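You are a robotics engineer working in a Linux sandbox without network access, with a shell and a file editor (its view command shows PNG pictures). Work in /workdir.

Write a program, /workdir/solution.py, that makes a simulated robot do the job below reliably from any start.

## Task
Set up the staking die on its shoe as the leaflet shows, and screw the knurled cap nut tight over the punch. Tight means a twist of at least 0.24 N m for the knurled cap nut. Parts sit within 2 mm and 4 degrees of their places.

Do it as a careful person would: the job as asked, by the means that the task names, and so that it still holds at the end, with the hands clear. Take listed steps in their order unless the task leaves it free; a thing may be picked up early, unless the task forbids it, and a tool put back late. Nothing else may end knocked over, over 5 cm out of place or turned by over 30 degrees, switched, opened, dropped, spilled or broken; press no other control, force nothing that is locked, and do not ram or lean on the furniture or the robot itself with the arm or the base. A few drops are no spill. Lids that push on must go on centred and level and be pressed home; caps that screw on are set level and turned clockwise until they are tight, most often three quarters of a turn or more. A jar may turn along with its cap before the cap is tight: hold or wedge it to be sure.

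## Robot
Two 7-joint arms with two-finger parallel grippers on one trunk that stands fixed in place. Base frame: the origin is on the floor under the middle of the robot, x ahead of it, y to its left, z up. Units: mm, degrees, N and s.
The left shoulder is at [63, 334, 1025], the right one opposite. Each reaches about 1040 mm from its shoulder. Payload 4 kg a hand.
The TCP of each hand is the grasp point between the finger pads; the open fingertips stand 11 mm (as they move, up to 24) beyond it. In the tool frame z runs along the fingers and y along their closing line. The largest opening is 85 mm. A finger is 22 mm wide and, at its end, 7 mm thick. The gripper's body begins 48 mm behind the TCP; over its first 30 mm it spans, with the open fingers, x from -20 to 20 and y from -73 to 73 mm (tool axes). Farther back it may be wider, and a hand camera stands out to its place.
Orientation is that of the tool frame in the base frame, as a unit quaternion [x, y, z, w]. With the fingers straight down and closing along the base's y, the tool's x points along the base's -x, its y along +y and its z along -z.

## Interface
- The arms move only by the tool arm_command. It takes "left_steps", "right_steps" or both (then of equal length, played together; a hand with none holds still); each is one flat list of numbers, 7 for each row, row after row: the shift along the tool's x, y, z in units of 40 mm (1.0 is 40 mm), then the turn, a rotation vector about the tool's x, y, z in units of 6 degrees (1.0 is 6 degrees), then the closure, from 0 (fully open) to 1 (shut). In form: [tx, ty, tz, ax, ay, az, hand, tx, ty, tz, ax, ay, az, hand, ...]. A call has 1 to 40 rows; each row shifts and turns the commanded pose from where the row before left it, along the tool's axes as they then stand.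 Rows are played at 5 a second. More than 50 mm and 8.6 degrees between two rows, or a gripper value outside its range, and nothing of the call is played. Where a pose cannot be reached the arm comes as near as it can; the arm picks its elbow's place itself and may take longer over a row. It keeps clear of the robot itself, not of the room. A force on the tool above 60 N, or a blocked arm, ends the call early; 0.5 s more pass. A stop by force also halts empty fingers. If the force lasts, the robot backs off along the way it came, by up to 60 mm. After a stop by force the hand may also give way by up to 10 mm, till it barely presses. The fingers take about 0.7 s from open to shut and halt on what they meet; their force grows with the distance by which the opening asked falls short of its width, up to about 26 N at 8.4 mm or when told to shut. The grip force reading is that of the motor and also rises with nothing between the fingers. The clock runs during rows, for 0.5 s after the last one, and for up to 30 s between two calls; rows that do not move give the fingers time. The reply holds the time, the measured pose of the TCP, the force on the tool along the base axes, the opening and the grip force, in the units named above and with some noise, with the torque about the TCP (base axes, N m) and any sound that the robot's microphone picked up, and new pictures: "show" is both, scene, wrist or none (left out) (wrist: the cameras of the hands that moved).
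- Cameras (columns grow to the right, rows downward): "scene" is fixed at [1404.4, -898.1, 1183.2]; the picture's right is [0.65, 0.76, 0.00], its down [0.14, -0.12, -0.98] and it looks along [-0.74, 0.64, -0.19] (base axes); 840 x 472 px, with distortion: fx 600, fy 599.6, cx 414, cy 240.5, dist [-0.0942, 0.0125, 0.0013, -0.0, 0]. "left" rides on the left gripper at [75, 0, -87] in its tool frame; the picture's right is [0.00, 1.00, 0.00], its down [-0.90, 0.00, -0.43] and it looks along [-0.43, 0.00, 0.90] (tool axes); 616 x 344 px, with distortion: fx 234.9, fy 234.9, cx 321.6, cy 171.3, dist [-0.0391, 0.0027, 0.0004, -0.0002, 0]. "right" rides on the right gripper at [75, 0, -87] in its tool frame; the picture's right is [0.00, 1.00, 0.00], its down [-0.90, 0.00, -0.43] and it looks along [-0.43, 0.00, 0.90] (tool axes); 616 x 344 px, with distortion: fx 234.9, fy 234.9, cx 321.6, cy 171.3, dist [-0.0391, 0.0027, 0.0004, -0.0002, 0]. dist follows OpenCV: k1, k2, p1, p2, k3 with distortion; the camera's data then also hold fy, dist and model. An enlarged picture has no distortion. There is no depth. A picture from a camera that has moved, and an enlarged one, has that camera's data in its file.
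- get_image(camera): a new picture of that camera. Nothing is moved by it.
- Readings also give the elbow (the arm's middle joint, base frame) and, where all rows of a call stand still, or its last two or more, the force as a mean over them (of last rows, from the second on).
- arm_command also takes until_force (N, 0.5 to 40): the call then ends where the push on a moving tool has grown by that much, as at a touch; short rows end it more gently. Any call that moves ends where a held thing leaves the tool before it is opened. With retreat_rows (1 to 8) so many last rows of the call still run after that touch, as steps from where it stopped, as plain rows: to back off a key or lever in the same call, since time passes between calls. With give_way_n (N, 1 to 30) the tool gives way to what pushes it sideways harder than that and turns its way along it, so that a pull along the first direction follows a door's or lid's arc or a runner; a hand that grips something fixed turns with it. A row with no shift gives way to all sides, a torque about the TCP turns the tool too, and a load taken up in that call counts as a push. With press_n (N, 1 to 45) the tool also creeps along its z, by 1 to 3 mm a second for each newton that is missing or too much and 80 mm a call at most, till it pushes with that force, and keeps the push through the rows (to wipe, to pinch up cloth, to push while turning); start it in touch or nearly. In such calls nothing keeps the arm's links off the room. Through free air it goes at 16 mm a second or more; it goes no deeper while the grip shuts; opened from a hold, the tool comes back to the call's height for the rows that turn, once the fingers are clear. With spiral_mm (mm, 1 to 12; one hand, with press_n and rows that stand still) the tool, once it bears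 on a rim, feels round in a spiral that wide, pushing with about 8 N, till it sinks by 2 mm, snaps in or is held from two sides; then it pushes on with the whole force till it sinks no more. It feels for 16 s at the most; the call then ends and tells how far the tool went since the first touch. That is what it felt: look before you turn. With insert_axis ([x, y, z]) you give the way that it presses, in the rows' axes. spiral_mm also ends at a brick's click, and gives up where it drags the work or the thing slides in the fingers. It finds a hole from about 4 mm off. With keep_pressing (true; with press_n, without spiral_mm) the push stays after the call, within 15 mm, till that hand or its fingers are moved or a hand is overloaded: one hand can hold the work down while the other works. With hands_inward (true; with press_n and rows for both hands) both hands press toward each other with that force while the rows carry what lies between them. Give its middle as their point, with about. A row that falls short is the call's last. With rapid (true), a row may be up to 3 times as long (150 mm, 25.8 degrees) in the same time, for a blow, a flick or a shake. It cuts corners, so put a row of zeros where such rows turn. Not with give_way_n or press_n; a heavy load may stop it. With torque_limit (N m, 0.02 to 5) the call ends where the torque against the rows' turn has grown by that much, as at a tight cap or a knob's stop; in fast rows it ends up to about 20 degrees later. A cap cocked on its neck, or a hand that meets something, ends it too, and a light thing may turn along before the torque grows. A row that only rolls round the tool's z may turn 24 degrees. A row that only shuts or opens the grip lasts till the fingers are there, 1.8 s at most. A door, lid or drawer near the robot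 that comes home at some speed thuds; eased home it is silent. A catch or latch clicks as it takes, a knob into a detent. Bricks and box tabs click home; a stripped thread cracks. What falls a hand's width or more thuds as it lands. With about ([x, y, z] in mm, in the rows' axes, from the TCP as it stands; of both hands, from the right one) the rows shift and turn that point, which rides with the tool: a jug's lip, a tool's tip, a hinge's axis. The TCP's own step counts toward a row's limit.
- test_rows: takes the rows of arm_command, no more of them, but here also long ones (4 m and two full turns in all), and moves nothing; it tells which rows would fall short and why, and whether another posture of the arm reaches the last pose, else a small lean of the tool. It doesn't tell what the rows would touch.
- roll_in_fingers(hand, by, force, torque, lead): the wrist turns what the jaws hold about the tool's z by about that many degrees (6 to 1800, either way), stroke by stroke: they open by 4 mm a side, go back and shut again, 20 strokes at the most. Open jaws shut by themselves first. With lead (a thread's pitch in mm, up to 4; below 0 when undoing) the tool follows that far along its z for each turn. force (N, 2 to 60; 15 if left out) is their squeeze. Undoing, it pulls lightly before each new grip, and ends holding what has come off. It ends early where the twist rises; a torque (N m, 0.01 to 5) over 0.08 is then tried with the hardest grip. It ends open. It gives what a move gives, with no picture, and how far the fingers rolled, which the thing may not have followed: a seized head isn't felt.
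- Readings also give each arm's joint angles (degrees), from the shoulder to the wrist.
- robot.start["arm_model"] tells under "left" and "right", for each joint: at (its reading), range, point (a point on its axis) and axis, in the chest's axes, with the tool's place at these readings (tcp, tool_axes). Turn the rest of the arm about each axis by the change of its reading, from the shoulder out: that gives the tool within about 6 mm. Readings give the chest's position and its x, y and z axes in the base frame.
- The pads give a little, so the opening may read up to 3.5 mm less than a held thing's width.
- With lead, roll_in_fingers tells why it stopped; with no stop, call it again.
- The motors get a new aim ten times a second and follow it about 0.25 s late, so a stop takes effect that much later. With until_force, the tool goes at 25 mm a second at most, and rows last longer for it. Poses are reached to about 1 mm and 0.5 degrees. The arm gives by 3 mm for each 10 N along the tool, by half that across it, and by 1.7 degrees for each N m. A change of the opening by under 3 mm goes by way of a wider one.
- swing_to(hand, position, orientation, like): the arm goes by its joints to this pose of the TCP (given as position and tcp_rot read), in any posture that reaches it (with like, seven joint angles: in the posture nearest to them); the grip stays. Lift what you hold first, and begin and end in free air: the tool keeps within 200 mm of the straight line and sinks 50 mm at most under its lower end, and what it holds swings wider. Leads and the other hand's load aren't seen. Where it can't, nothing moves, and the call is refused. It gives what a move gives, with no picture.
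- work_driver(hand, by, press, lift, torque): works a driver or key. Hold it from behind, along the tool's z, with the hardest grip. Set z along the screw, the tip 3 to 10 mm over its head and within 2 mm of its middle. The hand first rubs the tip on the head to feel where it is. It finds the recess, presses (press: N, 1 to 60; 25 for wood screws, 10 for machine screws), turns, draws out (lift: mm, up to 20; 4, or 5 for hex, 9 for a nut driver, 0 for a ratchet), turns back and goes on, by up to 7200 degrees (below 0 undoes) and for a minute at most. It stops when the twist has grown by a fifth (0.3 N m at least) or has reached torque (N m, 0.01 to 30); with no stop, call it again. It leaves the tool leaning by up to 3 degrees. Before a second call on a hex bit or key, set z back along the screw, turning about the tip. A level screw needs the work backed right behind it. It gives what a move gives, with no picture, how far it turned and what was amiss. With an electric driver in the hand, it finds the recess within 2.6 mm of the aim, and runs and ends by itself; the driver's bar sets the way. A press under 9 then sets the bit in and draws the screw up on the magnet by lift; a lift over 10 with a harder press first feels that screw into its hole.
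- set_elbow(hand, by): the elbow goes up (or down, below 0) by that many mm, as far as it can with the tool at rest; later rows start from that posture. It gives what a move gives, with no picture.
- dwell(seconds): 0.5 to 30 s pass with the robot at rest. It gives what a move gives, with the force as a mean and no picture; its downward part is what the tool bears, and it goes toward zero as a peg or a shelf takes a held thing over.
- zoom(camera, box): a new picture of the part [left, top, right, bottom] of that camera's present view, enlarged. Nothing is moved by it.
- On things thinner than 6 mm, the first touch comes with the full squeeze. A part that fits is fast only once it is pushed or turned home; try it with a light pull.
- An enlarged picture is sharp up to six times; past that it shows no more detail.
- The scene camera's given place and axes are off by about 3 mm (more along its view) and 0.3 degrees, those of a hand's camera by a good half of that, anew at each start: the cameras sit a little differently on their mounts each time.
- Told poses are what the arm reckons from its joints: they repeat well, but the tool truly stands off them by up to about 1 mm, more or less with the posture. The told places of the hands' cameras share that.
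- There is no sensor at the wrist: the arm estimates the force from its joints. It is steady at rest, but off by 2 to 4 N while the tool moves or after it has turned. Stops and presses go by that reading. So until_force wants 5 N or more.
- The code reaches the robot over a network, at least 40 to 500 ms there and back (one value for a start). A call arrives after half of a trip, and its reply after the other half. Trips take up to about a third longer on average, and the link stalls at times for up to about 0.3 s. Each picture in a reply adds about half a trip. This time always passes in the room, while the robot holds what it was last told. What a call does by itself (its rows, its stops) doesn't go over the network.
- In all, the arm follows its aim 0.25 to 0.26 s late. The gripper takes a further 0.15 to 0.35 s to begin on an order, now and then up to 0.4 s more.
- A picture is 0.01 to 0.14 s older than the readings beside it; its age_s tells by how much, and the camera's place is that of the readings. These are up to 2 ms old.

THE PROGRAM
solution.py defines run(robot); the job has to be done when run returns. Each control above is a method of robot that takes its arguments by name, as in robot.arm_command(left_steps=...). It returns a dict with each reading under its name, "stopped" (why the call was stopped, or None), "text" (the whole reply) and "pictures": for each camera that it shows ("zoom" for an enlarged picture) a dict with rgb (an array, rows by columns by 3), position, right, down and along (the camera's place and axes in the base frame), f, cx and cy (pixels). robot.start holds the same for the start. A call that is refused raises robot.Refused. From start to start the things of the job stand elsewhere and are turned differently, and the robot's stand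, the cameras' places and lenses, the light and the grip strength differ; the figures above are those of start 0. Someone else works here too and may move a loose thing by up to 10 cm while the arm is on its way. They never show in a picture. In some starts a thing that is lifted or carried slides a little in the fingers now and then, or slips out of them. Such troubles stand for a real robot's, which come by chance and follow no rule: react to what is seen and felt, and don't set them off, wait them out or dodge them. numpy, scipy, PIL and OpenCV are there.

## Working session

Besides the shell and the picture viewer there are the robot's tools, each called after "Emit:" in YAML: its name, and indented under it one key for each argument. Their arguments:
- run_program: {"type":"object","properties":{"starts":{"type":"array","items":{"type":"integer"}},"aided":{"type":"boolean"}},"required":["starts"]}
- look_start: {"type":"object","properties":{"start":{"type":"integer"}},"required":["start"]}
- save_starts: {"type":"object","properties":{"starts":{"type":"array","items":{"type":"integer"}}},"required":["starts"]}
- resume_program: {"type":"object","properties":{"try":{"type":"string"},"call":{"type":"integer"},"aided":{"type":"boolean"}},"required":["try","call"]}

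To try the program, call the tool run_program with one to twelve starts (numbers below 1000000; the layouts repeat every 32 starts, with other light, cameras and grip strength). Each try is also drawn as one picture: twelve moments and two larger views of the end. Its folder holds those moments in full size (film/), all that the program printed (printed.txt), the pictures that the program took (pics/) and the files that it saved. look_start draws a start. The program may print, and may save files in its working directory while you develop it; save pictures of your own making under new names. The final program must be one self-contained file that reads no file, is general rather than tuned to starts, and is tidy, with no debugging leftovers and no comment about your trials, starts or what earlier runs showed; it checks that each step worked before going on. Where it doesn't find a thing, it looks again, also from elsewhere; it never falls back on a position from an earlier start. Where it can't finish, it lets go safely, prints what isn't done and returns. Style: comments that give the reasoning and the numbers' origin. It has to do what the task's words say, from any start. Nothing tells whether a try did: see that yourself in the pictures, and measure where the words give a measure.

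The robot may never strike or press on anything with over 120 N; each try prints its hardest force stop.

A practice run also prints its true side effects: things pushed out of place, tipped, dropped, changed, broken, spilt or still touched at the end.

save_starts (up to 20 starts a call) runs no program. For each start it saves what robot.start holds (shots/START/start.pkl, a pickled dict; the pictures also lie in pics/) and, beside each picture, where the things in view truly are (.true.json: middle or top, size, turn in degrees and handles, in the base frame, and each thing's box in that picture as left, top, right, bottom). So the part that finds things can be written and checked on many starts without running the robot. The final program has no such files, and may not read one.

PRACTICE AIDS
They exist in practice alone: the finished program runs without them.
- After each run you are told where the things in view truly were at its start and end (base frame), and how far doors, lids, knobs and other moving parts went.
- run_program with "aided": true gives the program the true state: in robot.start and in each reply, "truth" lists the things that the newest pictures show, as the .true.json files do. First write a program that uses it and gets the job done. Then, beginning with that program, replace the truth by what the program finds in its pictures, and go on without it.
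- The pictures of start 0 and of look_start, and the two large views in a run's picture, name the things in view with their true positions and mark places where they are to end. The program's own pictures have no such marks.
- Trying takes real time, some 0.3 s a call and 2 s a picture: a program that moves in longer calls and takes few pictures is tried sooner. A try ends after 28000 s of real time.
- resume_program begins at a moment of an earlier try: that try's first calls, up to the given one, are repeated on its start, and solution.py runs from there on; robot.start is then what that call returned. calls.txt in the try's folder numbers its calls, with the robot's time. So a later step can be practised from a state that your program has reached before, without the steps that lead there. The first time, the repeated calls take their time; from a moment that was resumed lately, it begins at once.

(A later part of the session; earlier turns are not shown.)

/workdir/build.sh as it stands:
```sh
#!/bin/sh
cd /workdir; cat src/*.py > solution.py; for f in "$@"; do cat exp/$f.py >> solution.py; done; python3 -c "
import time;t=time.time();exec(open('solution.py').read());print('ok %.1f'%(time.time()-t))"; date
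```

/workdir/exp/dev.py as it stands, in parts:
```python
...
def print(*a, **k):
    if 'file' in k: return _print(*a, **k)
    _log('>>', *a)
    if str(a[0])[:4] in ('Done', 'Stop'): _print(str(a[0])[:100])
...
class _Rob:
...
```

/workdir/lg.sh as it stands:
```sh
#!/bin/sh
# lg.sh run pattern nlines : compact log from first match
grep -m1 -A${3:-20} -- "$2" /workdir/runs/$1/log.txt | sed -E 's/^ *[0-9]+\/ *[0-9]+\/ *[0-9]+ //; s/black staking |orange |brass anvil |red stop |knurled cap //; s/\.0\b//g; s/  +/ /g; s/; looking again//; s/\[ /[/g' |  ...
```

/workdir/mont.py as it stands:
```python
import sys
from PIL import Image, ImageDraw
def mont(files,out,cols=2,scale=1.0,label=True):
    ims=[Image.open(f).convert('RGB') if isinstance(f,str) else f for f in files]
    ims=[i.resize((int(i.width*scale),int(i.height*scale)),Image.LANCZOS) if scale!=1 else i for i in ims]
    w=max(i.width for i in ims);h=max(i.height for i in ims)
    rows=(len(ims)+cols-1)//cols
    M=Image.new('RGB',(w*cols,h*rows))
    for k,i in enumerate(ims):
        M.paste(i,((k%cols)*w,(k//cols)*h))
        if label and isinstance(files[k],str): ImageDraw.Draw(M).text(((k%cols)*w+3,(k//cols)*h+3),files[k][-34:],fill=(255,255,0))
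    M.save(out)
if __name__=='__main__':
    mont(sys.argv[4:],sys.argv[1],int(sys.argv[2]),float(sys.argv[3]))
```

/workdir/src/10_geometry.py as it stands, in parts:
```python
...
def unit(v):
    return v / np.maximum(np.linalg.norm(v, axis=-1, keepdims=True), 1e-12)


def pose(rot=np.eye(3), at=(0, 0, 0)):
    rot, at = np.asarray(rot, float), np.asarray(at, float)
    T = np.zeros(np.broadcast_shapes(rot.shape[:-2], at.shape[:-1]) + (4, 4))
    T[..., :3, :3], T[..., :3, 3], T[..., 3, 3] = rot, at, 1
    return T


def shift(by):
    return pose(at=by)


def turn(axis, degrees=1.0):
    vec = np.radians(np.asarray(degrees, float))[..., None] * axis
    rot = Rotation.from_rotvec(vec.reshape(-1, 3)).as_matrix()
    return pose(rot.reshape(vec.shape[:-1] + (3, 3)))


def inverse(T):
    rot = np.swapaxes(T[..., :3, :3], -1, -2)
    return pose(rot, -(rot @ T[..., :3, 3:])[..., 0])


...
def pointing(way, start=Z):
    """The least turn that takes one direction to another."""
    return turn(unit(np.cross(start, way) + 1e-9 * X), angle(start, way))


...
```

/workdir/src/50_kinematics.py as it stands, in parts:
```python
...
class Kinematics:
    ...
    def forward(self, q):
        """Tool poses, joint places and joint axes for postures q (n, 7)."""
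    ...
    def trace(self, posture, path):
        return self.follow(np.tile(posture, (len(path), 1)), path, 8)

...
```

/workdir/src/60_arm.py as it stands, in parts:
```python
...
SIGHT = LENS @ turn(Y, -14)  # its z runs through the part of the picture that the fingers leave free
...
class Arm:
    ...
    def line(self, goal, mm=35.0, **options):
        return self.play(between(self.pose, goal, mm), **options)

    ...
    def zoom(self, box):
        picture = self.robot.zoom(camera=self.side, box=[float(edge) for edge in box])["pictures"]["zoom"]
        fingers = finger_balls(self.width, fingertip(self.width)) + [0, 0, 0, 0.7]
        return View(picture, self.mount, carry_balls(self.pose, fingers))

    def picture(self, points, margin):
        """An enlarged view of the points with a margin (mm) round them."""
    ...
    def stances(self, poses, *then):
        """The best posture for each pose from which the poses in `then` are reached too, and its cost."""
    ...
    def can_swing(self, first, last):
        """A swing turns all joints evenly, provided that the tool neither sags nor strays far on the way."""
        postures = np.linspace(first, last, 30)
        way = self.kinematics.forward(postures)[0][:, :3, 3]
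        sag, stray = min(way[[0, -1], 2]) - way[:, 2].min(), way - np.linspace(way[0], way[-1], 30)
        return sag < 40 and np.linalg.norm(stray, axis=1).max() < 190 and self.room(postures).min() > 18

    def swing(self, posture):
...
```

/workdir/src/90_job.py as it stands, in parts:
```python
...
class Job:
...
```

Emit:
resume_program:
  try: "021_start355"
  call: 159

```text
start 355: the program ran to its end; ended at 371 s after 11 calls; force stops 0; side effects: die plate is still touched; picture: runs/022_start355/film.png
truly, at the start (base frame, mm): brass anvil bush middle [547.0, 19.0, 752.0], turned 30.0 degrees; orange nest plate middle [631.0, -31.0, 748.0], turned 161.0 degrees; punch plate middle [508.0, 245.0, 757.0], turned -1.0 degrees; black staking punch middle [791.0, -27.0, 747.0], turned -19.0 degrees; red stop collar middle [631.0, 227.0, 760.0], turned 99.0 degrees; red stop collar middle [800.0, 275.0, 754.0], turned -89.0 degrees; knurled cap nut middle [696.0, 171.0, 766.0], turned -43.0 degrees; leaflet middle [633.0, 401.0, 873.0], turned 3.0 degrees
truly, at the end (base frame, mm):
```

```bash
cd /workdir; cut -c14- runs/022*/log.txt; python3 mont.py v/a.png 2 0.8 v/x0.png v/x1.png
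```

```text
 c0 >> [[  1.   -0.   -0.  508.5]
  -0.  244.7]
  -1.  773.3]
   0.    1. ]] 58.8 [-175. -126. -175.    2. -175. -117. -175.] [175. 126. 175. 145. 175. 117. 175.]
 c1 >> [508.5 244.8 773.2] [-0.6 -0.1  2. ] [-0.2 -0.1 -0.1] 58.8
 c2 >> [508.6 245.  773. ] [-1.4  0.4  5.9] [-0.3  0.  -0.1] 59.3
 c3 >> [508.3 244.  772.8] [-3.6  0.  12. ] [-0.5 -0.1 -0.2] 59.5
 c4 >> [508.5 242.8 772.4] [-4.8 -1.1 16.6] [-0.7  0.  -0.2] 60.5
 c5 >> [508.5 243.4 772.2] [-7.2 -3.1 24. ] [-0.9  0.2 -0.3] 60.7
 c6 >> [508.5 242.5 771.9] [-10.7  -5.3  33.1] [-1.3 -0.2 -0.4] 61.9
 c7 >> [508.7 241.4 770.8] [-12.8  -8.9  40.7] [-1.9 -0.1 -0.6] 63.1
```

View /workdir/v/a.png

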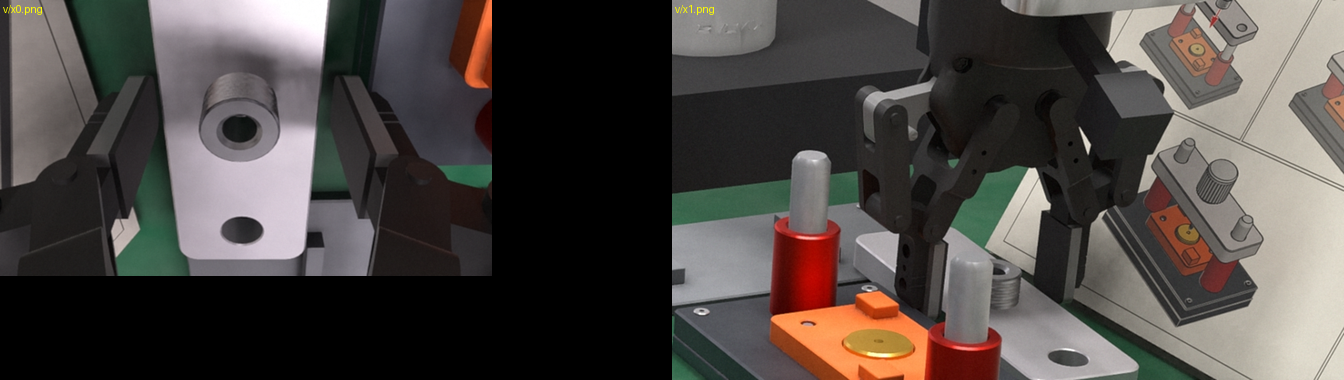

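```bash
cd /workdir && cat > exp/q.py <<'EOF'

def run(robot):
    j=Job(_Rob(robot));a,b=j.arms;a.closure=1-a.width/85
    j.bench.level=800
    tgt=np.array([508,210,757.])
    w=unit(np.array([1,-.02,.55]));tools=(shift(tgt+300*w)@pointing(w))@turn(Z,np.arange(0,360,30))@turn(X,180)@inverse(SIGHT)
    w2=unit(np.array([-1,-.05,.5]));tools=np.concatenate([tools,(shift(tgt+260*w2)@pointing(w2))@turn(Z,np.arange(0,360,30))@turn(X,180)@inverse(SIGHT)])
    def shot(n):
        _Im.fromarray((255*(robot.zoom(camera='left',box=[350,175,452,232])['pictures']['zoom']['rgb']/255)**.5).astype('uint8')).save('/workdir/v/x%d.png'%n)
    shot(0);T=a.pose
    for dx,dy in((0,2),(0,-3),(0,-10),(25,0),(-25,0)):
        a.line(shift(12*Z)@T);a.line(shift([dx,dy,12])@T);a.line(shift([dx,dy,-10])@T,1,until_force=8);print(dx,dy,a.pose[:3,3])
    a.line(shift(60*Z)@T);a.line(shift([0,-50,90])@T)
    _Im.fromarray((255*(a.picture(tgt[None],30).rgb/255)**.5).astype('uint8')).save('/workdir/v/x1.png')
EOF
./build.sh dev q
```

```text
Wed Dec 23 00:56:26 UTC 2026
```

Emit:
resume_program:
  try: "021_start355"
  call: 159

```text
start 355: the program crashed; ended at 390 s after 18 calls; force stops 0; side effects: none; picture: runs/023_start355/film.png
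truly, at the start (base frame, mm): brass anvil bush middle [547.0, 19.0, 752.0], turned 30.0 degrees; orange nest plate middle [631.0, -31.0, 748.0], turned 161.0 degrees; punch plate middle [508.0, 245.0, 757.0], turned -1.0 degrees; black staking punch middle [791.0, -27.0, 747.0], turned -19.0 degrees; red stop collar middle [631.0, 227.0, 760.0], turned 99.0 degrees; red stop collar middle [800.0, 275.0, 754.0], turned -89.0 degrees; knurled cap nut middle [696.0, 171.0, 766.0], turned -43.0 degrees; leaflet middle [633.0, 401.0, 873.0], turned 3.0 degrees
truly, at the end (base frame, mm): 
Traceback (most recent call last):
  File "solution.py", line 1696, in run
    _Im.fromarray((255*(a.picture(tgt[None],30).rgb/255)**.5).astype('uint8')).save('/workdir/v/x1.png')
                        ~~~~~~~~~^^^^^^^^^^^^^^
  File "solution.py", line 941, in picture
    lens = self.robot.start["pictures"][self.side]
           ~~~~~~~~~~~~~~~~~~~~~~~~~~~~^^^^^^^^^^^
KeyError: 'left'
```

```bash
cd /workdir; cut -c14- runs/023*/log.txt | grep ">>"; python3 mont.py v/a.png 2 0.7 v/x0.png v/x1.png
```

```text
 c3 >> 0 2 [507.9 247.3 772.9]
 c6 >> 0 -3 [508.7 241.8 778.7]
 c9 >> 0 -10 [509.  234.8 779. ]
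 c12 >> 25 0 [534.5 245.5 773.2]
 c15 >> -25 0 [483.8 244.9 773. ]
```

View /workdir/v/a.png

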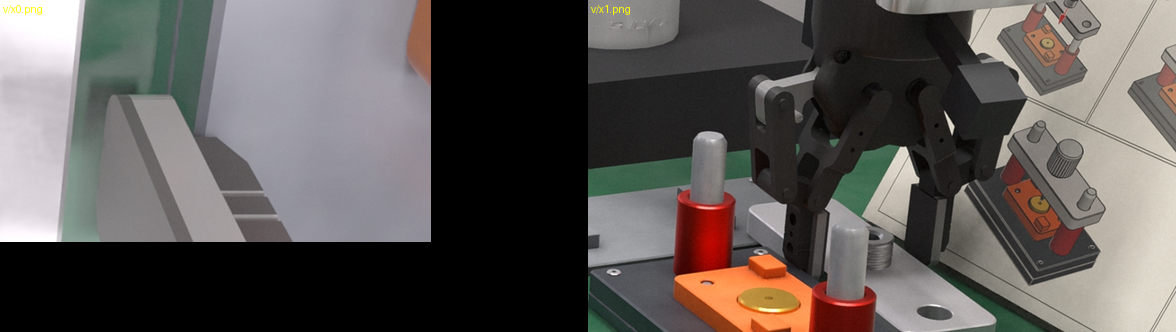

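```bash
cd /workdir && cat > exp/st.py <<'EOF'
import re,glob,sys,collections,numpy as np
D=collections.defaultdict(list);E=collections.defaultdict(list);L=collections.defaultdict(list)
for pat in sys.argv[1:]:
 for f in sorted(glob.glob('/workdir/runs/%s*/log.txt'%pat)):
  name=None
  for l in open(f):
    m=re.search(r'c(\d+) inspect (.*?) (True|False) \[(.*?)\] y\S+ t(\S+) ([\d.]+)/(-?\d+).*?(\[\(.*|\[\])$',l)
    if m:
        name=m[2];p=np.array(m[4].split(),float);tr=eval(m[8])
        e=min([np.linalg.norm(p-t[0]) for t in tr],default=-1);D[name].append((e,float(m[6]),int(m[7]),m[3],f.split('start')[1][:-8],m[1]))
    m=re.search(r'load shift \[(.*?)\] turn \[.*?\] \[(.*?)\] y\S+ t(\S+) ([\d.]+)/(-?\d+).*?(\[\(.*|\[\])$',l)
    if m and eval(m[6]):
        p=np.array(m[2].split(),float);e=min([p-t[0] for t in eval(m[6])],key=np.linalg.norm);E[name].append([*e,float(m[4]),*map(float,m[1].split())])
    m=re.search(r'last look ([\d.]+)',l)
    if m:L[name].append(float(m[1]))
np.set_printoptions(precision=2,suppress=True)
for n,v in D.items():
    g=np.array([x[:3] for x in v if 0<=x[0]<5]);print(n,len(g),'err',np.quantile(g[:,0],[.5,1]),'share',np.quantile(g[:,1],[0,.05,.5]),'merit',np.quantile(g[:,2],[0,.05,.5]).round())
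    print('   bad',sorted([x[1:] for x in v if x[0]>=5],reverse=True)[:4])
    e=np.array(E[n]);print('   load err mean',e[:,:3].mean(0),'sd',e[:,:3].std(0),'share',np.quantile(e[:,3],[0,.5]),'shift',np.median(e[:,4:],0),'last',np.quantile(L[n],[0,.5]))
EOF
python3 exp/st.py 021; grep -h calibrated runs/021*/log.txt | cut -c30-62 | tr '\n' ';'; echo; for f in runs/021*/log.txt; do grep -A3 "load shift" $f | grep "creep short" | awk '{printf "%s ", $(NF>0?0:0) ~ /x/ ? "" : ""; for(i=1;i<=NF;i++) if($i=="short") printf "%s", $(i+1)}'; echo; done; ./lg.sh 021_start373 "c236 >>" 14;  ./lg.sh 021_start352 "inspect black" 8
```

```text
brass anvil bush 25 err [1.08 1.88] share [0.48 0.59 0.68] merit [199. 258. 318.]
   bad []
   load err mean [ 0.04 -0.12 -0.07] sd [0.65 0.82 0.84] share [0.51 0.56] shift [-0.1  0.4  0.1] last [0.52 0.61]
orange nest plate 37 err [1.04 1.67] share [0.73 0.74 0.77] merit [797. 891. 992.]
   bad [(0.03, -126, 'False', '360', '83')]
   load err mean [-0.15  0.1   0.05] sd [0.77 0.54 0.69] share [0.6  0.65] shift [ 0.   0.1 -0.1] last [0.64 0.72]
red stop collar 54 err [1.12 2.31] share [0.52 0.57 0.65] merit [337. 349. 394.]
   bad [(0.71, 403, 'True', '354', '181'), (0.69, 402, 'True', '355', '148'), (0.24, 88, 'True', '354', '105'), (0.05, -49, 'False', '65', '139')]
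   load err mean [ 2.67 -2.21  4.47] sd [20.75 11.95 21.3 ] share [0.49 0.57] shift [-0.6  0.3  1.2] last [0.4  0.49]
punch plate 32 err [1.33 2.17] share [0.68 0.72 0.77] merit [1006. 1019. 1268.]
   bad []
   load err mean [14.46 -2.67  8.05] sd [44.08  7.79 25.25] share [0.55 0.65] shift [-0.5   0.1   0.35] last [0.64 0.69]
black staking punch 36 err [1.1  3.92] share [0.38 0.5  0.58] merit [124. 136. 224.]
   bad [(0.59, 156, 'True', '356', '263'), (0.38, 75, 'True', '354', '307'), (0.37, 74, 'True', '354', '351'), (0.37, 72, 'True', '354', '313')]
   load err mean [-0.01  0.23  0.57] sd [1.59 1.23 2.95] share [0.2  0.52] shift [-0.3  -0.1   0.35] last [0.28 0.52]
knurled cap nut 16 err [1.05 2.24] share [0.48 0.51 0.6 ] merit [236. 258. 316.]
   bad []
   load err mean [-0.14 -0.03  0.27] sd [0.5  0.6  0.62] share [0.38 0.47] shift [ 0.   -0.2   0.25] last [0.41 0.51]
[514.9 154.3 739.1] 0.02 0.55/692;[614.1  56.1 740.1] -179.85 0.59/;[563.9 155.9 740.2] -179.87 0.58/;[615.2 155.4 738.5] 0.03 0.64/931;[564.8  54.4 739.4] 0.01 0.56/719;[580.9  -6.3 740.4] -44.92 0.56/8;[565.1  55.5 739.7] -0.13 0.57/74;[614.8 155.4 738.9] -0.03 0.58/82;[514.4 105.  738.5] 0.09 0.52/634;[515.  104.5 739.3] 179.94 0.59/7;[580.   -6.1 739.8] -45.03 0.59/8;[515.1  55.4 739.7] 0.11 0.57/729;
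 2.6 2.0 1.8 1.4 1.1 3.3 2.6 0.6
 2.3 0.6 1.9 1.9 1.7 0.6 1.5
 2.1 2.5 1.7 2.7
 1.9 2.7 2.1 1.7 1.6 7.9 9.2 8.9 9.4 1.5 4.4 2.2 2.6 2.5 2.7 0.5
 2.6
 1.4 1.6 1.2 1.4 0.8 1.4 6.0 7.3 2.1 0.2
 2.0 2.3 1.7 1.7 1.9 2.1 6.7 1.4 2.6 1.6 0.3
 2.7 1.7 2.9 2.2 2.1 1.9 7.2 6.9 6.4 5.9 0.9 2.4 6.4 1.3 1.9 2.4 2.7 0.9
 1.4 2.2 1.3 1.7 1.9 1.9 1.5 2.1 2.2 1.5 1.7 2.0 1.7 2.0 1.9 1.8
 1.8 2.0 1.6 1.8 1.8 1.5 7.2 3.3 2.3 0.6
 1.7 0.9 1.7 2.0 1.5 0.8
 1.2 1.5 1.8 1.3 1.8 1.6 1.9 0.3
c236 >> punch: it slipped out of the fingers
c241 add punch [326.4 91. 771.3] y-24 t179.3 0.55/129 0.53/121 0.53/121
c247 inspect punch True [326.6 90.8 772.4] y-120 t179.9 0.51/211 0.49/197 0.46/180 [([326, 90, 771], 180)]
c247 plan left cost 6 w10 lean 67 th 113 STATION [456. -56. 746.6] y45 t84
c253 creep short 0.9 [1. -0.2 -1.5]
c254 took 9.6 34.5 last look 0.44/93
c256 >> punch: it slipped out of the fingers
c261 add punch [346.6 77.3 770.9] y-32 t179.8 0.43/164 0.43/162 0.41/154
c267 inspect punch True [346.8 77.4 771.6] y-32 t179.9 0.54/228 0.53/220 0.51/211 [([347, 77, 771], 180)]
c267 plan left cost 5.9 w10 lean 67 th 113 STATION [424. -92. 746.6] y45 t84
c271 creep short 1.2 [0.2 1.8 0.9]
c272 took 9.6 34.5 last look 0.43/91
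c275 load shift [2.5 1.3 -2.4] turn [0. -3.9 0. ] [420.1 -93.4 776.9] y45 t79.8 0.20/14 0.16/8 [([424, -91, 774], 93)]
c277 load shift [-5.7 -0.6 -10. ] turn [-0. -9.6 -0.1] [424.1 -90.6 788. ] y47 t74.5 0.21/15 0.20/14 [([427, -90, 774], 97)]
c181 inspect punch True [612.6 55. 746. ] y92 t84.3 0.58/258 0.57/252 0.56/246 [([613, 55, 747], 84)]
c181 plan left cost 0.9 w18 lean 9 th 75 
c186 creep short 1.1 [-1.1 -2.5 1.8]
c187 took 17.9 25.6 last look 0.53/125
c190 load shift [-0. 0.1 0.4] turn [0.1 -0.9 -0.3] [515.3 154.5 866.3] y-148 t1 0.56/116 0.56/116 [([514, 154, 866], 1)]
c192 creep short 3.3 [2.3 1.5 3.2]
c194 >> punch: the left arm found no clear way
c194 >> punch: the left arm found no clear way
c201 inspect punch True [514.9 154.8 807.4] y-142 t0.1 0.67/185 0.67/185 0.63/169 0.41/89 [([514, 155, 807], 0)]
```

```bash
cd /workdir && cat > exp/q.py <<'EOF'

def run(robot):
    R=_Rob(robot);j=Job(R);j.bench.level=745;j.bench.walls=[]
    a=min(j.arms,key=lambda a:a.width);a.closure=1;K=a.kinematics;print(a.side,a.joints,a.pose[:3,3],a.pose[:3,2],a.pose[:3,0])
    a.line(shift(50*Z)@a.pose);q0=a.joints.copy();print(q0)
    def tr(tag,q):
        T=K.forward(np.linspace(a.joints,q,20));z=T[0][:,2,3];w=T[1][:,5,2]
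        c=a.can_swing(a.joints,q);ok=a.swing(q);print(tag,ok,c,q,'sag',round(min(z[0],z[-1])-z.min()),'wrist',round(min(w[0],w[-1])-w.min()),np.abs(a.joints-q).max().round())
        if ok: print('   back',a.swing(q0))
    tr('tiny',q0+[2,0,0,0,0,0,0])
    for yaw in range(0,360,60):
        g=shift([564,35,900])@turn(Z,yaw)@turn(X,180);q,c=a.stances(g[None])
        if np.isfinite(c[0]):tr(yaw,K.trace(q[0],g[None])[0])
EOF
./build.sh dev q
```

```text
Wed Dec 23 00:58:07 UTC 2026
```

Emit:
resume_program:
  try: "021_start356"
  call: 207

```text
start 356: the program ran to its end; ended at 455 s after 12 calls; force stops 0; side effects: die punch is still touched; picture: runs/024_start356/film.png
truly, at the start (base frame, mm): brass anvil bush middle [680.0, -10.0, 752.0], turned -138.0 degrees; orange nest plate middle [389.0, 57.0, 752.0], turned -78.0 degrees; punch plate middle [532.0, 261.0, 758.0], turned -26.0 degrees; black staking punch middle [566.0, 57.0, 747.0], turned -131.0 degrees; red stop collar middle [655.0, 55.0, 760.0], turned -100.0 degrees; red stop collar middle [857.0, 72.0, 760.0], turned 27.0 degrees; knurled cap nut middle [808.0, -64.0, 758.0], turned 1.0 degrees; leaflet middle [605.0, 436.0, 873.0], turned 2.0 degrees
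truly, at the end (base frame, mm): brass anvil bush middle [615.0, 155.0, 760.0], turned -109.0 degrees; orange nest plate middle [615.0, 155.0, 768.0], turned 0.0 degrees; punch plate middle [615.0, 155.0, 814.0], turned 0.0 degrees; black staking punch middle [616.0, 154.0, 916.0], turned -174.0 degrees; red stop collar middle [677.0, 155.0, 780.0], turned -93.0 degrees; red stop collar middle [553.0, 155.0, 780.0], turned 69.0 degrees; knurled cap nut middle [808.0, -64.0, 758.0], turned 1.0 degrees; leaflet middle [605.0, 436.0, 873.0], turned 2.0 degrees; scorched impeller middle [978.0, 85.0, 756.0], turned 0.0 degrees
```

```bash
cd /workdir; cut -c1-5,14- runs/024*/log.txt | grep -v REFUSED
```

```text
   0/ c0 >> right [ 15.2  67.5  -0.5  65.3 -84.5  74.3 -49.1] [618.2 133.4 896.6] [-0.1  1.  -0.2] [ 0.  -0.2 -1. ]
 420/ c1 >> [ 15.8  62.6   0.6  66.1 -84.2  75.3 -53.3]
 421/ c2 >> tiny True True [ 17.8  62.6   0.6  66.1 -84.2  75.3 -53.3] sag 0 wrist 0 1.0
 422/ c3 >>    back True
 427/ c4 >> 0 True True [ 35.8  49.6  -0.   56.6  -0.   73.8 -35.8] sag 29 wrist 0 1.0
 432/ c5 >>    back True
 432/ c6 >> 60 False True [35.8 49.6 -0.  56.6 -0.  73.8 24.2] sag 29 wrist 0 85.0
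 432/ c7 >> 120 False True [35.8 49.6 -0.  56.6 -0.  73.8 84.2] sag 29 wrist 0 138.0
 432/ c8 >> 180 False True [ 35.8  49.6  -0.   56.6   0.   73.8 144.2] sag 29 wrist 0 198.0
 438/ c9 >> 240 True True [  45.2   50.4   22.5   57.3  -17.7   75.3 -145.8] sag 33 wrist 0 0.0
 445/ c10 >>    back True
 450/ c11 >> 300 True True [ 35.8  49.6  -0.   56.6   0.   73.8 -95.8] sag 29 wrist 0 1.0
 455/ c12 >>    back True
```

```bash
cd /workdir && ls && cat build.sh && wc -l src/* && cat src/10_geometry* src/20_shapes* src/21_dims* src/22_hand*
```

```text
build.sh
ed.py
exp
lg.sh
log.txt
mont.py
pics
runs
shots
solution.py
src
start0
tab.py
v
#!/bin/sh
cd /workdir; cat src/*.py > solution.py; for f in "$@"; do cat exp/$f.py >> solution.py; done; python3 -c "
import time;t=time.time();exec(open('solution.py').read());print('ok %.1f'%(time.time()-t))"; date
   89 src/10_geometry.py
  148 src/20_shapes.py
   54 src/21_dims.py
   31 src/22_hand.py
  222 src/30_pictures.py
  109 src/40_search.py
  106 src/45_bench.py
   83 src/50_kinematics.py
  209 src/60_arm.py
  123 src/70_grasps.py
  169 src/80_eyes.py
  235 src/90_job.py
 1578 total
from collections import namedtuple
from contextlib import suppress
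from functools import cached_property

import cv2
import numpy as np
from scipy import ndimage
from scipy.linalg import block_diag
from scipy.spatial import cKDTree
from scipy.spatial.transform import Rotation

# ---------------------------------------------------------------------------
# Geometry. Poses are 4x4 matrices (or stacks of them); mm and degrees.
# ---------------------------------------------------------------------------

X, Y, Z = np.eye(3)
RANDOM = np.random.default_rng(0)


def unit(v):
    return v / np.maximum(np.linalg.norm(v, axis=-1, keepdims=True), 1e-12)


def pose(rot=np.eye(3), at=(0, 0, 0)):
    rot, at = np.asarray(rot, float), np.asarray(at, float)
    T = np.zeros(np.broadcast_shapes(rot.shape[:-2], at.shape[:-1]) + (4, 4))
    T[..., :3, :3], T[..., :3, 3], T[..., 3, 3] = rot, at, 1
    return T


def shift(by):
    return pose(at=by)


def turn(axis, degrees=1.0):
    vec = np.radians(np.asarray(degrees, float))[..., None] * axis
    rot = Rotation.from_rotvec(vec.reshape(-1, 3)).as_matrix()
    return pose(rot.reshape(vec.shape[:-1] + (3, 3)))


def inverse(T):
    rot = np.swapaxes(T[..., :3, :3], -1, -2)
    return pose(rot, -(rot @ T[..., :3, 3:])[..., 0])


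def carry(T, points):
    """Points (n, 3) through one pose, or through each of a stack."""
    return points @ np.swapaxes(T[..., :3, :3], -1, -2) + T[..., None, :3, 3]


def carry_balls(T, balls):
    points = carry(T, balls[..., :3])
    return np.concatenate([points, np.broadcast_to(balls[..., 3:], points[..., :1].shape)], -1)


def as_balls(points, radius=0.0):
    return np.concatenate([points, np.full(points[..., :1].shape, radius)], -1)


def turn_vector(A, B):
    """The turn from pose A to pose B, in A's axes."""
    return Rotation.from_matrix(A[:3, :3].T @ B[:3, :3]).as_rotvec(degrees=True)


def angle(a, b):
    return np.degrees(np.arccos(np.clip(np.sum(unit(a) * unit(b), -1), -1, 1)))


def heading(v):
    return np.degrees(np.arctan2(v[..., 1], v[..., 0]))


def pointing(way, start=Z):
    """The least turn that takes one direction to another."""
    return turn(unit(np.cross(start, way) + 1e-9 * X), angle(start, way))


def between(A, B, mm=40.0, degrees=8.0):
    """Even steps on the straight way from pose A, ending with B; by default as long as a row may be."""
    way, twist = B[:3, 3] - A[:3, 3], turn_vector(A, B)
    count = int(max(np.linalg.norm(way) / mm, np.linalg.norm(twist) / degrees)) + 1
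    share = np.arange(1, count + 1) / count
    return shift(share[:, None] * way) @ A @ turn(twist, share)


def grid(*axes):
    return np.stack(np.meshgrid(*axes, indexing="ij"), -1).reshape(-1, len(axes)).astype(float)


# ---------------------------------------------------------------------------
# Shapes. One model of each thing serves to find it in pictures and to keep
# the hand clear of it.
# ---------------------------------------------------------------------------

TINTS = ("dark", "grey", "bleached", "green", "red", "orange", "brass", "other")
GREEN = TINTS.index("green")
# Directions about 20 degrees apart, spread over the sphere by the golden angle.
ASPECTS = (turn(Z, 137.5 * np.arange(120)) @ turn(Y, np.degrees(np.arccos(np.linspace(1, -1, 120)))))[:, :3, 2]


class Sweep:
    """A profile of (radius, z) pairs, z rising, swept round a vertical axis or round a core rectangle."""

    def __init__(self, *profile, at=(0, 0), core=(0, 0), hole=False):
        self.r, self.z = np.array(profile, float).T
        self.at, self.core, self.hole = np.array(at, float), np.array(core, float), hole

    def distance(self, p):
        """Distance from the surface, below zero inside."""
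        out = np.abs(p[..., :2] - self.at) - self.core
        aside = np.hypot(np.maximum(out[..., 0], 0), np.maximum(out[..., 1], 0))
        aside += np.minimum(np.maximum(out[..., 0], out[..., 1]), 0) - np.interp(p[..., 2], self.z, self.r)
        beyond = np.maximum(self.z[0] - p[..., 2], p[..., 2] - self.z[-1]) - 0.5 * self.hole  # holes cut through
        return np.hypot(np.maximum(aside, 0), np.maximum(beyond, 0)) + np.minimum(np.maximum(aside, beyond), 0)

    def rim(self, r, z, step):
        """Points and tangents of the loop at (r, z): four arcs and four straight sides."""
        a, b = self.core
        ends = np.cumsum([0] + [np.pi * r / 2, 2 * a, np.pi * r / 2, 2 * b] * 2)
        count = max(12, int(ends[-1] / step))
        run = (np.arange(count) + 0.5) * ends[-1] / count
        way = np.interp(run, ends, np.pi / 2 * np.array([0, 1, 1, 2, 2, 3, 3, 4, 4]))
        x = np.interp(run, ends, [a, a, -a, -a, -a, -a, a, a, a]) + r * np.cos(way) + self.at[0]
        y = np.interp(run, ends, [b, b, b, b, -b, -b, -b, -b, b]) + r * np.sin(way) + self.at[1]
        return np.column_stack([x, y, 0 * x + z, -np.sin(way), np.cos(way), 0 * x])

    def outline(self, eye, step):
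        """Points and tangents where the line of sight grazes the round walls."""
        lines = [np.zeros((0, 6))]
        to = eye[:2] - self.at
        for r0, r1, z0, z1 in zip(self.r, self.r[1:], self.z, self.z[1:]):
            if self.hole or self.core.any() or z1 - z0 < 2:
                continue
            graze = (r0 + (r1 - r0) * (eye[2] - z0) / (z1 - z0)) / (np.hypot(*to) + 1e-9)
            for side in (-1, 1) if abs(graze) < 1 else ():
                way = np.arctan2(to[1], to[0]) + side * np.arccos(graze)
                out = np.array([np.cos(way), np.sin(way), 0])
                count = max(1, round((z1 - z0) / step))
                along = out * (r1 - r0) + Z * (z1 - z0)
                points = [*self.at, z0] + out * r0 + np.outer((np.arange(count) + 0.5) / count, along)
                lines.append(np.hstack([points, np.tile(unit(along), (count, 1))]))
        return np.vstack(lines)


class Shape:
    """A rigid thing made of sweeps; its z axis is up when it sits in the die.

    `usual` is the share of its edges that pictures usually show, `rests` are
    the turns in which it can lie, and the tints tell how well each class of
    colour speaks for it.
    """

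    def __init__(self, name, *sweeps, usual, rests=(np.eye(4),), **tints):
        self.name, self.sweeps, self.usual, self.rests = name, sweeps, usual, np.array(rests)
        self.tints = np.array([tints.get(tint, 0) for tint in TINTS], np.float32)
        self.loose = len(rests) > 1
        self.low = np.min([[*(s.at - s.core - s.r.max()), s.z[0]] for s in sweeps], 0)
        self.high = np.max([[*(s.at + s.core + s.r.max()), s.z[-1]] for s in sweeps], 0)
        self.size, self.middle = self.high - self.low, (self.low + self.high) / 2
        self.corners = grid(*zip(self.low, self.high))
        self.round = not sweeps[0].core.any()
        self.step = np.clip(self.size.max() / 80, 0.8, 4)
        self.rims = np.vstack([s.rim(r, z, self.step) for s in sweeps for r, z in zip(s.r, s.z)])
        self.sketches = np.full((len(ASPECTS), 64, 6), np.nan, np.float32)

    @cached_property
    def filling(self):
        """Points well inside: from any side they show in the shape's own colour."""
        points = RANDOM.uniform(self.low, self.high, (3000, 3))
        return points[self.distance(points) < -min(1.5, self.size.min() / 4)][:20]

    @cached_property
    def balls(self):
        return as_balls(self.rims[::len(self.rims) // 80, :3])

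    def centre(self, T):
        return carry(T, self.middle[None])[..., 0, :]

    def lowest(self, T):
        return (T[..., 2, :3] @ self.rims[::3, :3].T).min(-1) + T[..., 2, 3]

    def distance(self, p, holes=True):
        d = np.min([s.distance(p) for s in self.sweeps if not s.hole], 0)
        return np.max([d] + [-s.distance(p) for s in self.sweeps if s.hole and holes], 0)

    def hides(self, points, eye):
        """Which points this shape covers from the eye (all in its own frame)."""
        way = unit(eye - points) + 1e-9
        a, b = (self.low - points) / way, (self.high - points) / way
        run, leave = np.maximum(np.minimum(a, b).max(1), 0) + 0.4, np.maximum(a, b).min(1)
        hidden = np.zeros(len(points), bool)
        for stride in np.geomspace(0.4, 12, 24):
            going = np.flatnonzero(~hidden & (run < leave))
            if not len(going):
                break
            d = self.distance(points[going] + run[going, None] * way[going])
            hidden[going] = d < -0.05
            run[going] += np.maximum(d, stride)
        return hidden

    def edges(self, eye):
        """Points and tangents of the edges that show from the eye."""
        edges = np.vstack([self.rims] + [s.outline(eye, self.step) for s in self.sweeps])
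        return edges[~self.hides(edges[:, :3], eye)]

    def sketch(self, toward):
        """A few of the edges that show from each direction, worked out once for the nearest aspect."""
        aspect = (toward @ ASPECTS.T).argmax(1)
        for i in np.unique(aspect[np.isnan(self.sketches[aspect, 0, 0])]):
            edges = self.edges(self.middle + 400 * ASPECTS[i])
            self.sketches[i] = edges[np.linspace(0, len(edges) - 1, self.sketches.shape[1]).astype(int)]
        return self.sketches[aspect]


class Thing:
    """A shape, and where it was seen last."""

    def __init__(self, shape, T):
        self.shape, self.pose = shape, T

    @property
    def centre(self):
        return self.shape.centre(self.pose)

    def hides(self, points, eye):
        back = inverse(self.pose)
        return self.shape.hides(carry(back, points), carry(back, np.atleast_2d(eye)))

    def room(self, balls):
        """How far each ball (x, y, z, radius) is from it; beyond 25 mm only roughly."""
        local = carry(inverse(self.pose), balls[:, :3])
        gap = (np.abs(local - self.shape.middle) - self.shape.size / 2).max(1)
        near = gap - balls[:, 3] < 25
        gap[near] = self.shape.distance(local[near], holes=False)
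        return gap - balls[:, 3]


def rod(r, z0, z1, **where):
    return Sweep((r, z0), (r, z1), **where)


def slab(length, width, z0, z1, corner=0.5, **where):
    return rod(corner, z0, z1, core=(length / 2 - corner, width / 2 - corner), **where)


def screws(x, y, z):
    return [rod(3.3, z, z + 0.8, at=at) for at in grid([-x, x], [-y, y])]


ROUND_RESTS = turn(Y, [0, 90, 180])
FLAT_RESTS = [*turn(X, [0, 0, 0, 180, 180, 90, -90]), *turn(Y, [90, -90])]

# Sizes as measured in enlarged pictures from several sides, good to about 0.1 mm.
SHOE = Shape("shoe", Sweep((1.5, 0.8), (1.5, 19), (0.5, 20), core=(83.5, 48.5)), *screws(76, 41, 20),
             Sweep((10, 8.2), (10, 18.5), (11.5, 20), hole=True),
             *[Sweep((8, 20), (8, 89), (6, 92), at=(62 * s, 0)) for s in (-1, 1)],
             *[Sweep((3, 20), (3, 28), (2, 29), at=(31 * s, 15 * s)) for s in (-1, 1)],
             usual=0.5, dark=1, grey=1, bleached=1)
BUSH = Shape("brass anvil bush", Sweep((8.7, 0), (9.7, 1), (9.7, 11.5), (14, 11.5), (14, 22.5), (13, 23.5)),
             rod(2, 21.5, 23.5, hole=True),
             usual=0.35, rests=ROUND_RESTS, brass=1, bleached=0.7, grey=0.5, orange=0.3, dark=0.2, green=0.2)
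NEST = Shape("orange nest plate", slab(86, 56, 0.4, 9.7, 5.3), rod(14.4, 0.4, 9.7, hole=True),
             *[rod(3.2, 0.4, 9.7, at=(31 * s, 15 * s), hole=True) for s in (-1, 1)],
             *[slab(15.5, 11.5, 9.7, 15.6, at=(32 * s, -18 * s)) for s in (-1, 1)],
             usual=0.65, rests=FLAT_RESTS, orange=1, red=0.6, brass=0.5)
COLLAR = Shape("red stop collar", Sweep((13.2, 0), (14, 0.8), (14, 39.2), (13.2, 40)),
               Sweep((9.45, 0), (8.25, 1.2), (8.25, 38.8), (9.45, 40), hole=True),
               usual=0.4, rests=ROUND_RESTS[:2], red=1, orange=0.4, dark=0.3)
PLATE = Shape("punch plate", slab(159.4, 51.5, 0.6, 13.7, 8), rod(11.8, 13.7, 28),
              Sweep((5.1, 0.6), (5.1, 26.5), (6.5, 28), hole=True),
              *[rod(8.3, 0.6, 13.7, at=(62 * s, 0), hole=True) for s in (-1, 1)],
              usual=0.65, rests=FLAT_RESTS, grey=1, bleached=1, dark=0.6, green=0.1)
PUNCH = Shape("black staking punch",
              Sweep((1.5, 0), (2.5, 2), (2.5, 8), (5, 13), (5, 52), (9, 52), (9, 62), (8, 63)),
              usual=0.4, rests=turn(Y, [84, 84, 84, 180]), dark=1, grey=0.8, bleached=0.3)
NUT = Shape("knurled cap nut", Sweep((17.5, 0), (17.5, 23.5), (16, 25)), rod(12, 0, 21, hole=True),
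            usual=0.4, rests=ROUND_RESTS, grey=1, bleached=1, dark=0.7, green=0.2)
PEG_RACK = Shape("rack with pegs", slab(76, 310, 0.6, 13.6, 6), *screws(30.5, 147.5, 13.6),
                 rod(10, 0.6, 13.6, at=(0, -120), hole=True), rod(7, 13.6, 24, at=(0, -60)), rod(7, 13.6, 24),
                 rod(11, 13.6, 22, at=(0, 60)), rod(11, 13.6, 55.6, at=(0, 120)),
                 rod(5.2, 13.6, 55.6, at=(0, 120), hole=True),
                 usual=0.65, dark=1, grey=1, bleached=1)
RIB_RACK = Shape("rack with ribs", slab(90, 310, 0, 6, 6), *screws(37.5, 147.5, 6),
                 *[slab(49.5, 8, 6, 14, at=(0, y)) for y in (-128, -72, 15, 95)],
                 usual=0.5, dark=1, grey=1, bleached=1)
# The leaflet's board and the frames printed on it.
LEAFLET = Shape("leaflet", slab(420, 300, -2, 0), Sweep((0.5, 0), core=(201, 130), at=(0, -11)),
                Sweep((0.5, 0), core=(201, 43), at=(0, -11)), Sweep((0.5, 0), core=(100, 86), at=(0, 32)),
                usual=0.6, rests=turn(X, [62]), dark=1, grey=1, bleached=1, orange=0.7, brass=0.7)


def fingertip(width):
    """How far the fingertips stand beyond the TCP: they swing on links of 57.5 mm, from 11 mm when open."""
    return np.sqrt(57.5 ** 2 - (width / 2 - 5.5) ** 2) - 33


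def finger_balls(width, tip):
    """Both fingers as balls (x, y, z, radius) in the tool frame: the pads first, then their links."""
    half = width / 2
    one = np.vstack([grid([-7.5, -2.5, 2.5, 7.5], [half + 3.75], tip - np.array([4, 9, 15, 21, 27, 33]), [4.3]),
                     grid([0], [half + 7.5], [tip - 24, tip - 32], [7]),
                     grid([-12, 0, 12], [half + 9], [tip - 46], [10]),
                     grid([-6, 6], [half + 24], [tip - 51], [12]),
                     grid([-11, 11], [half / 2 + 10], [tip / 2 - 62], [11]),
                     grid([-6, 6], [half / 2 + 42], [tip / 2 - 66], [14]),
                     grid([0], [57], [1.6 * tip - 103], [17])])
    return np.stack([one, one * [1, -1, 1, 1]], 1).reshape(-1, 4)


PAD_BALLS = 52
# The gripper's body, the wrist, the camera, the box behind it and the plug opposite, each with a few mm to spare.
BODY_BALLS = np.vstack([grid([-20, 0, 20], [-26, 0, 26], [-85], [21]), grid([0], [0], [-112, -137], [46]),
                        grid([0], [0], [-168, -200, -235, -270], [52]),
                        grid([83], [-8, 8], [-104], [26]), grid([55], [0], [-115], [20]),
                        grid([66], [-32, 0, 32], [-152], [24]), grid([-42], [0], [-100, -118], [22])])


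def hand_balls(width, gap=0.0):
    """The whole hand, open by a gap on each side of a width, but reaching as far as when it has shut on it."""
    return np.vstack([finger_balls(width + 2 * gap, fingertip(width)), BODY_BALLS])
```

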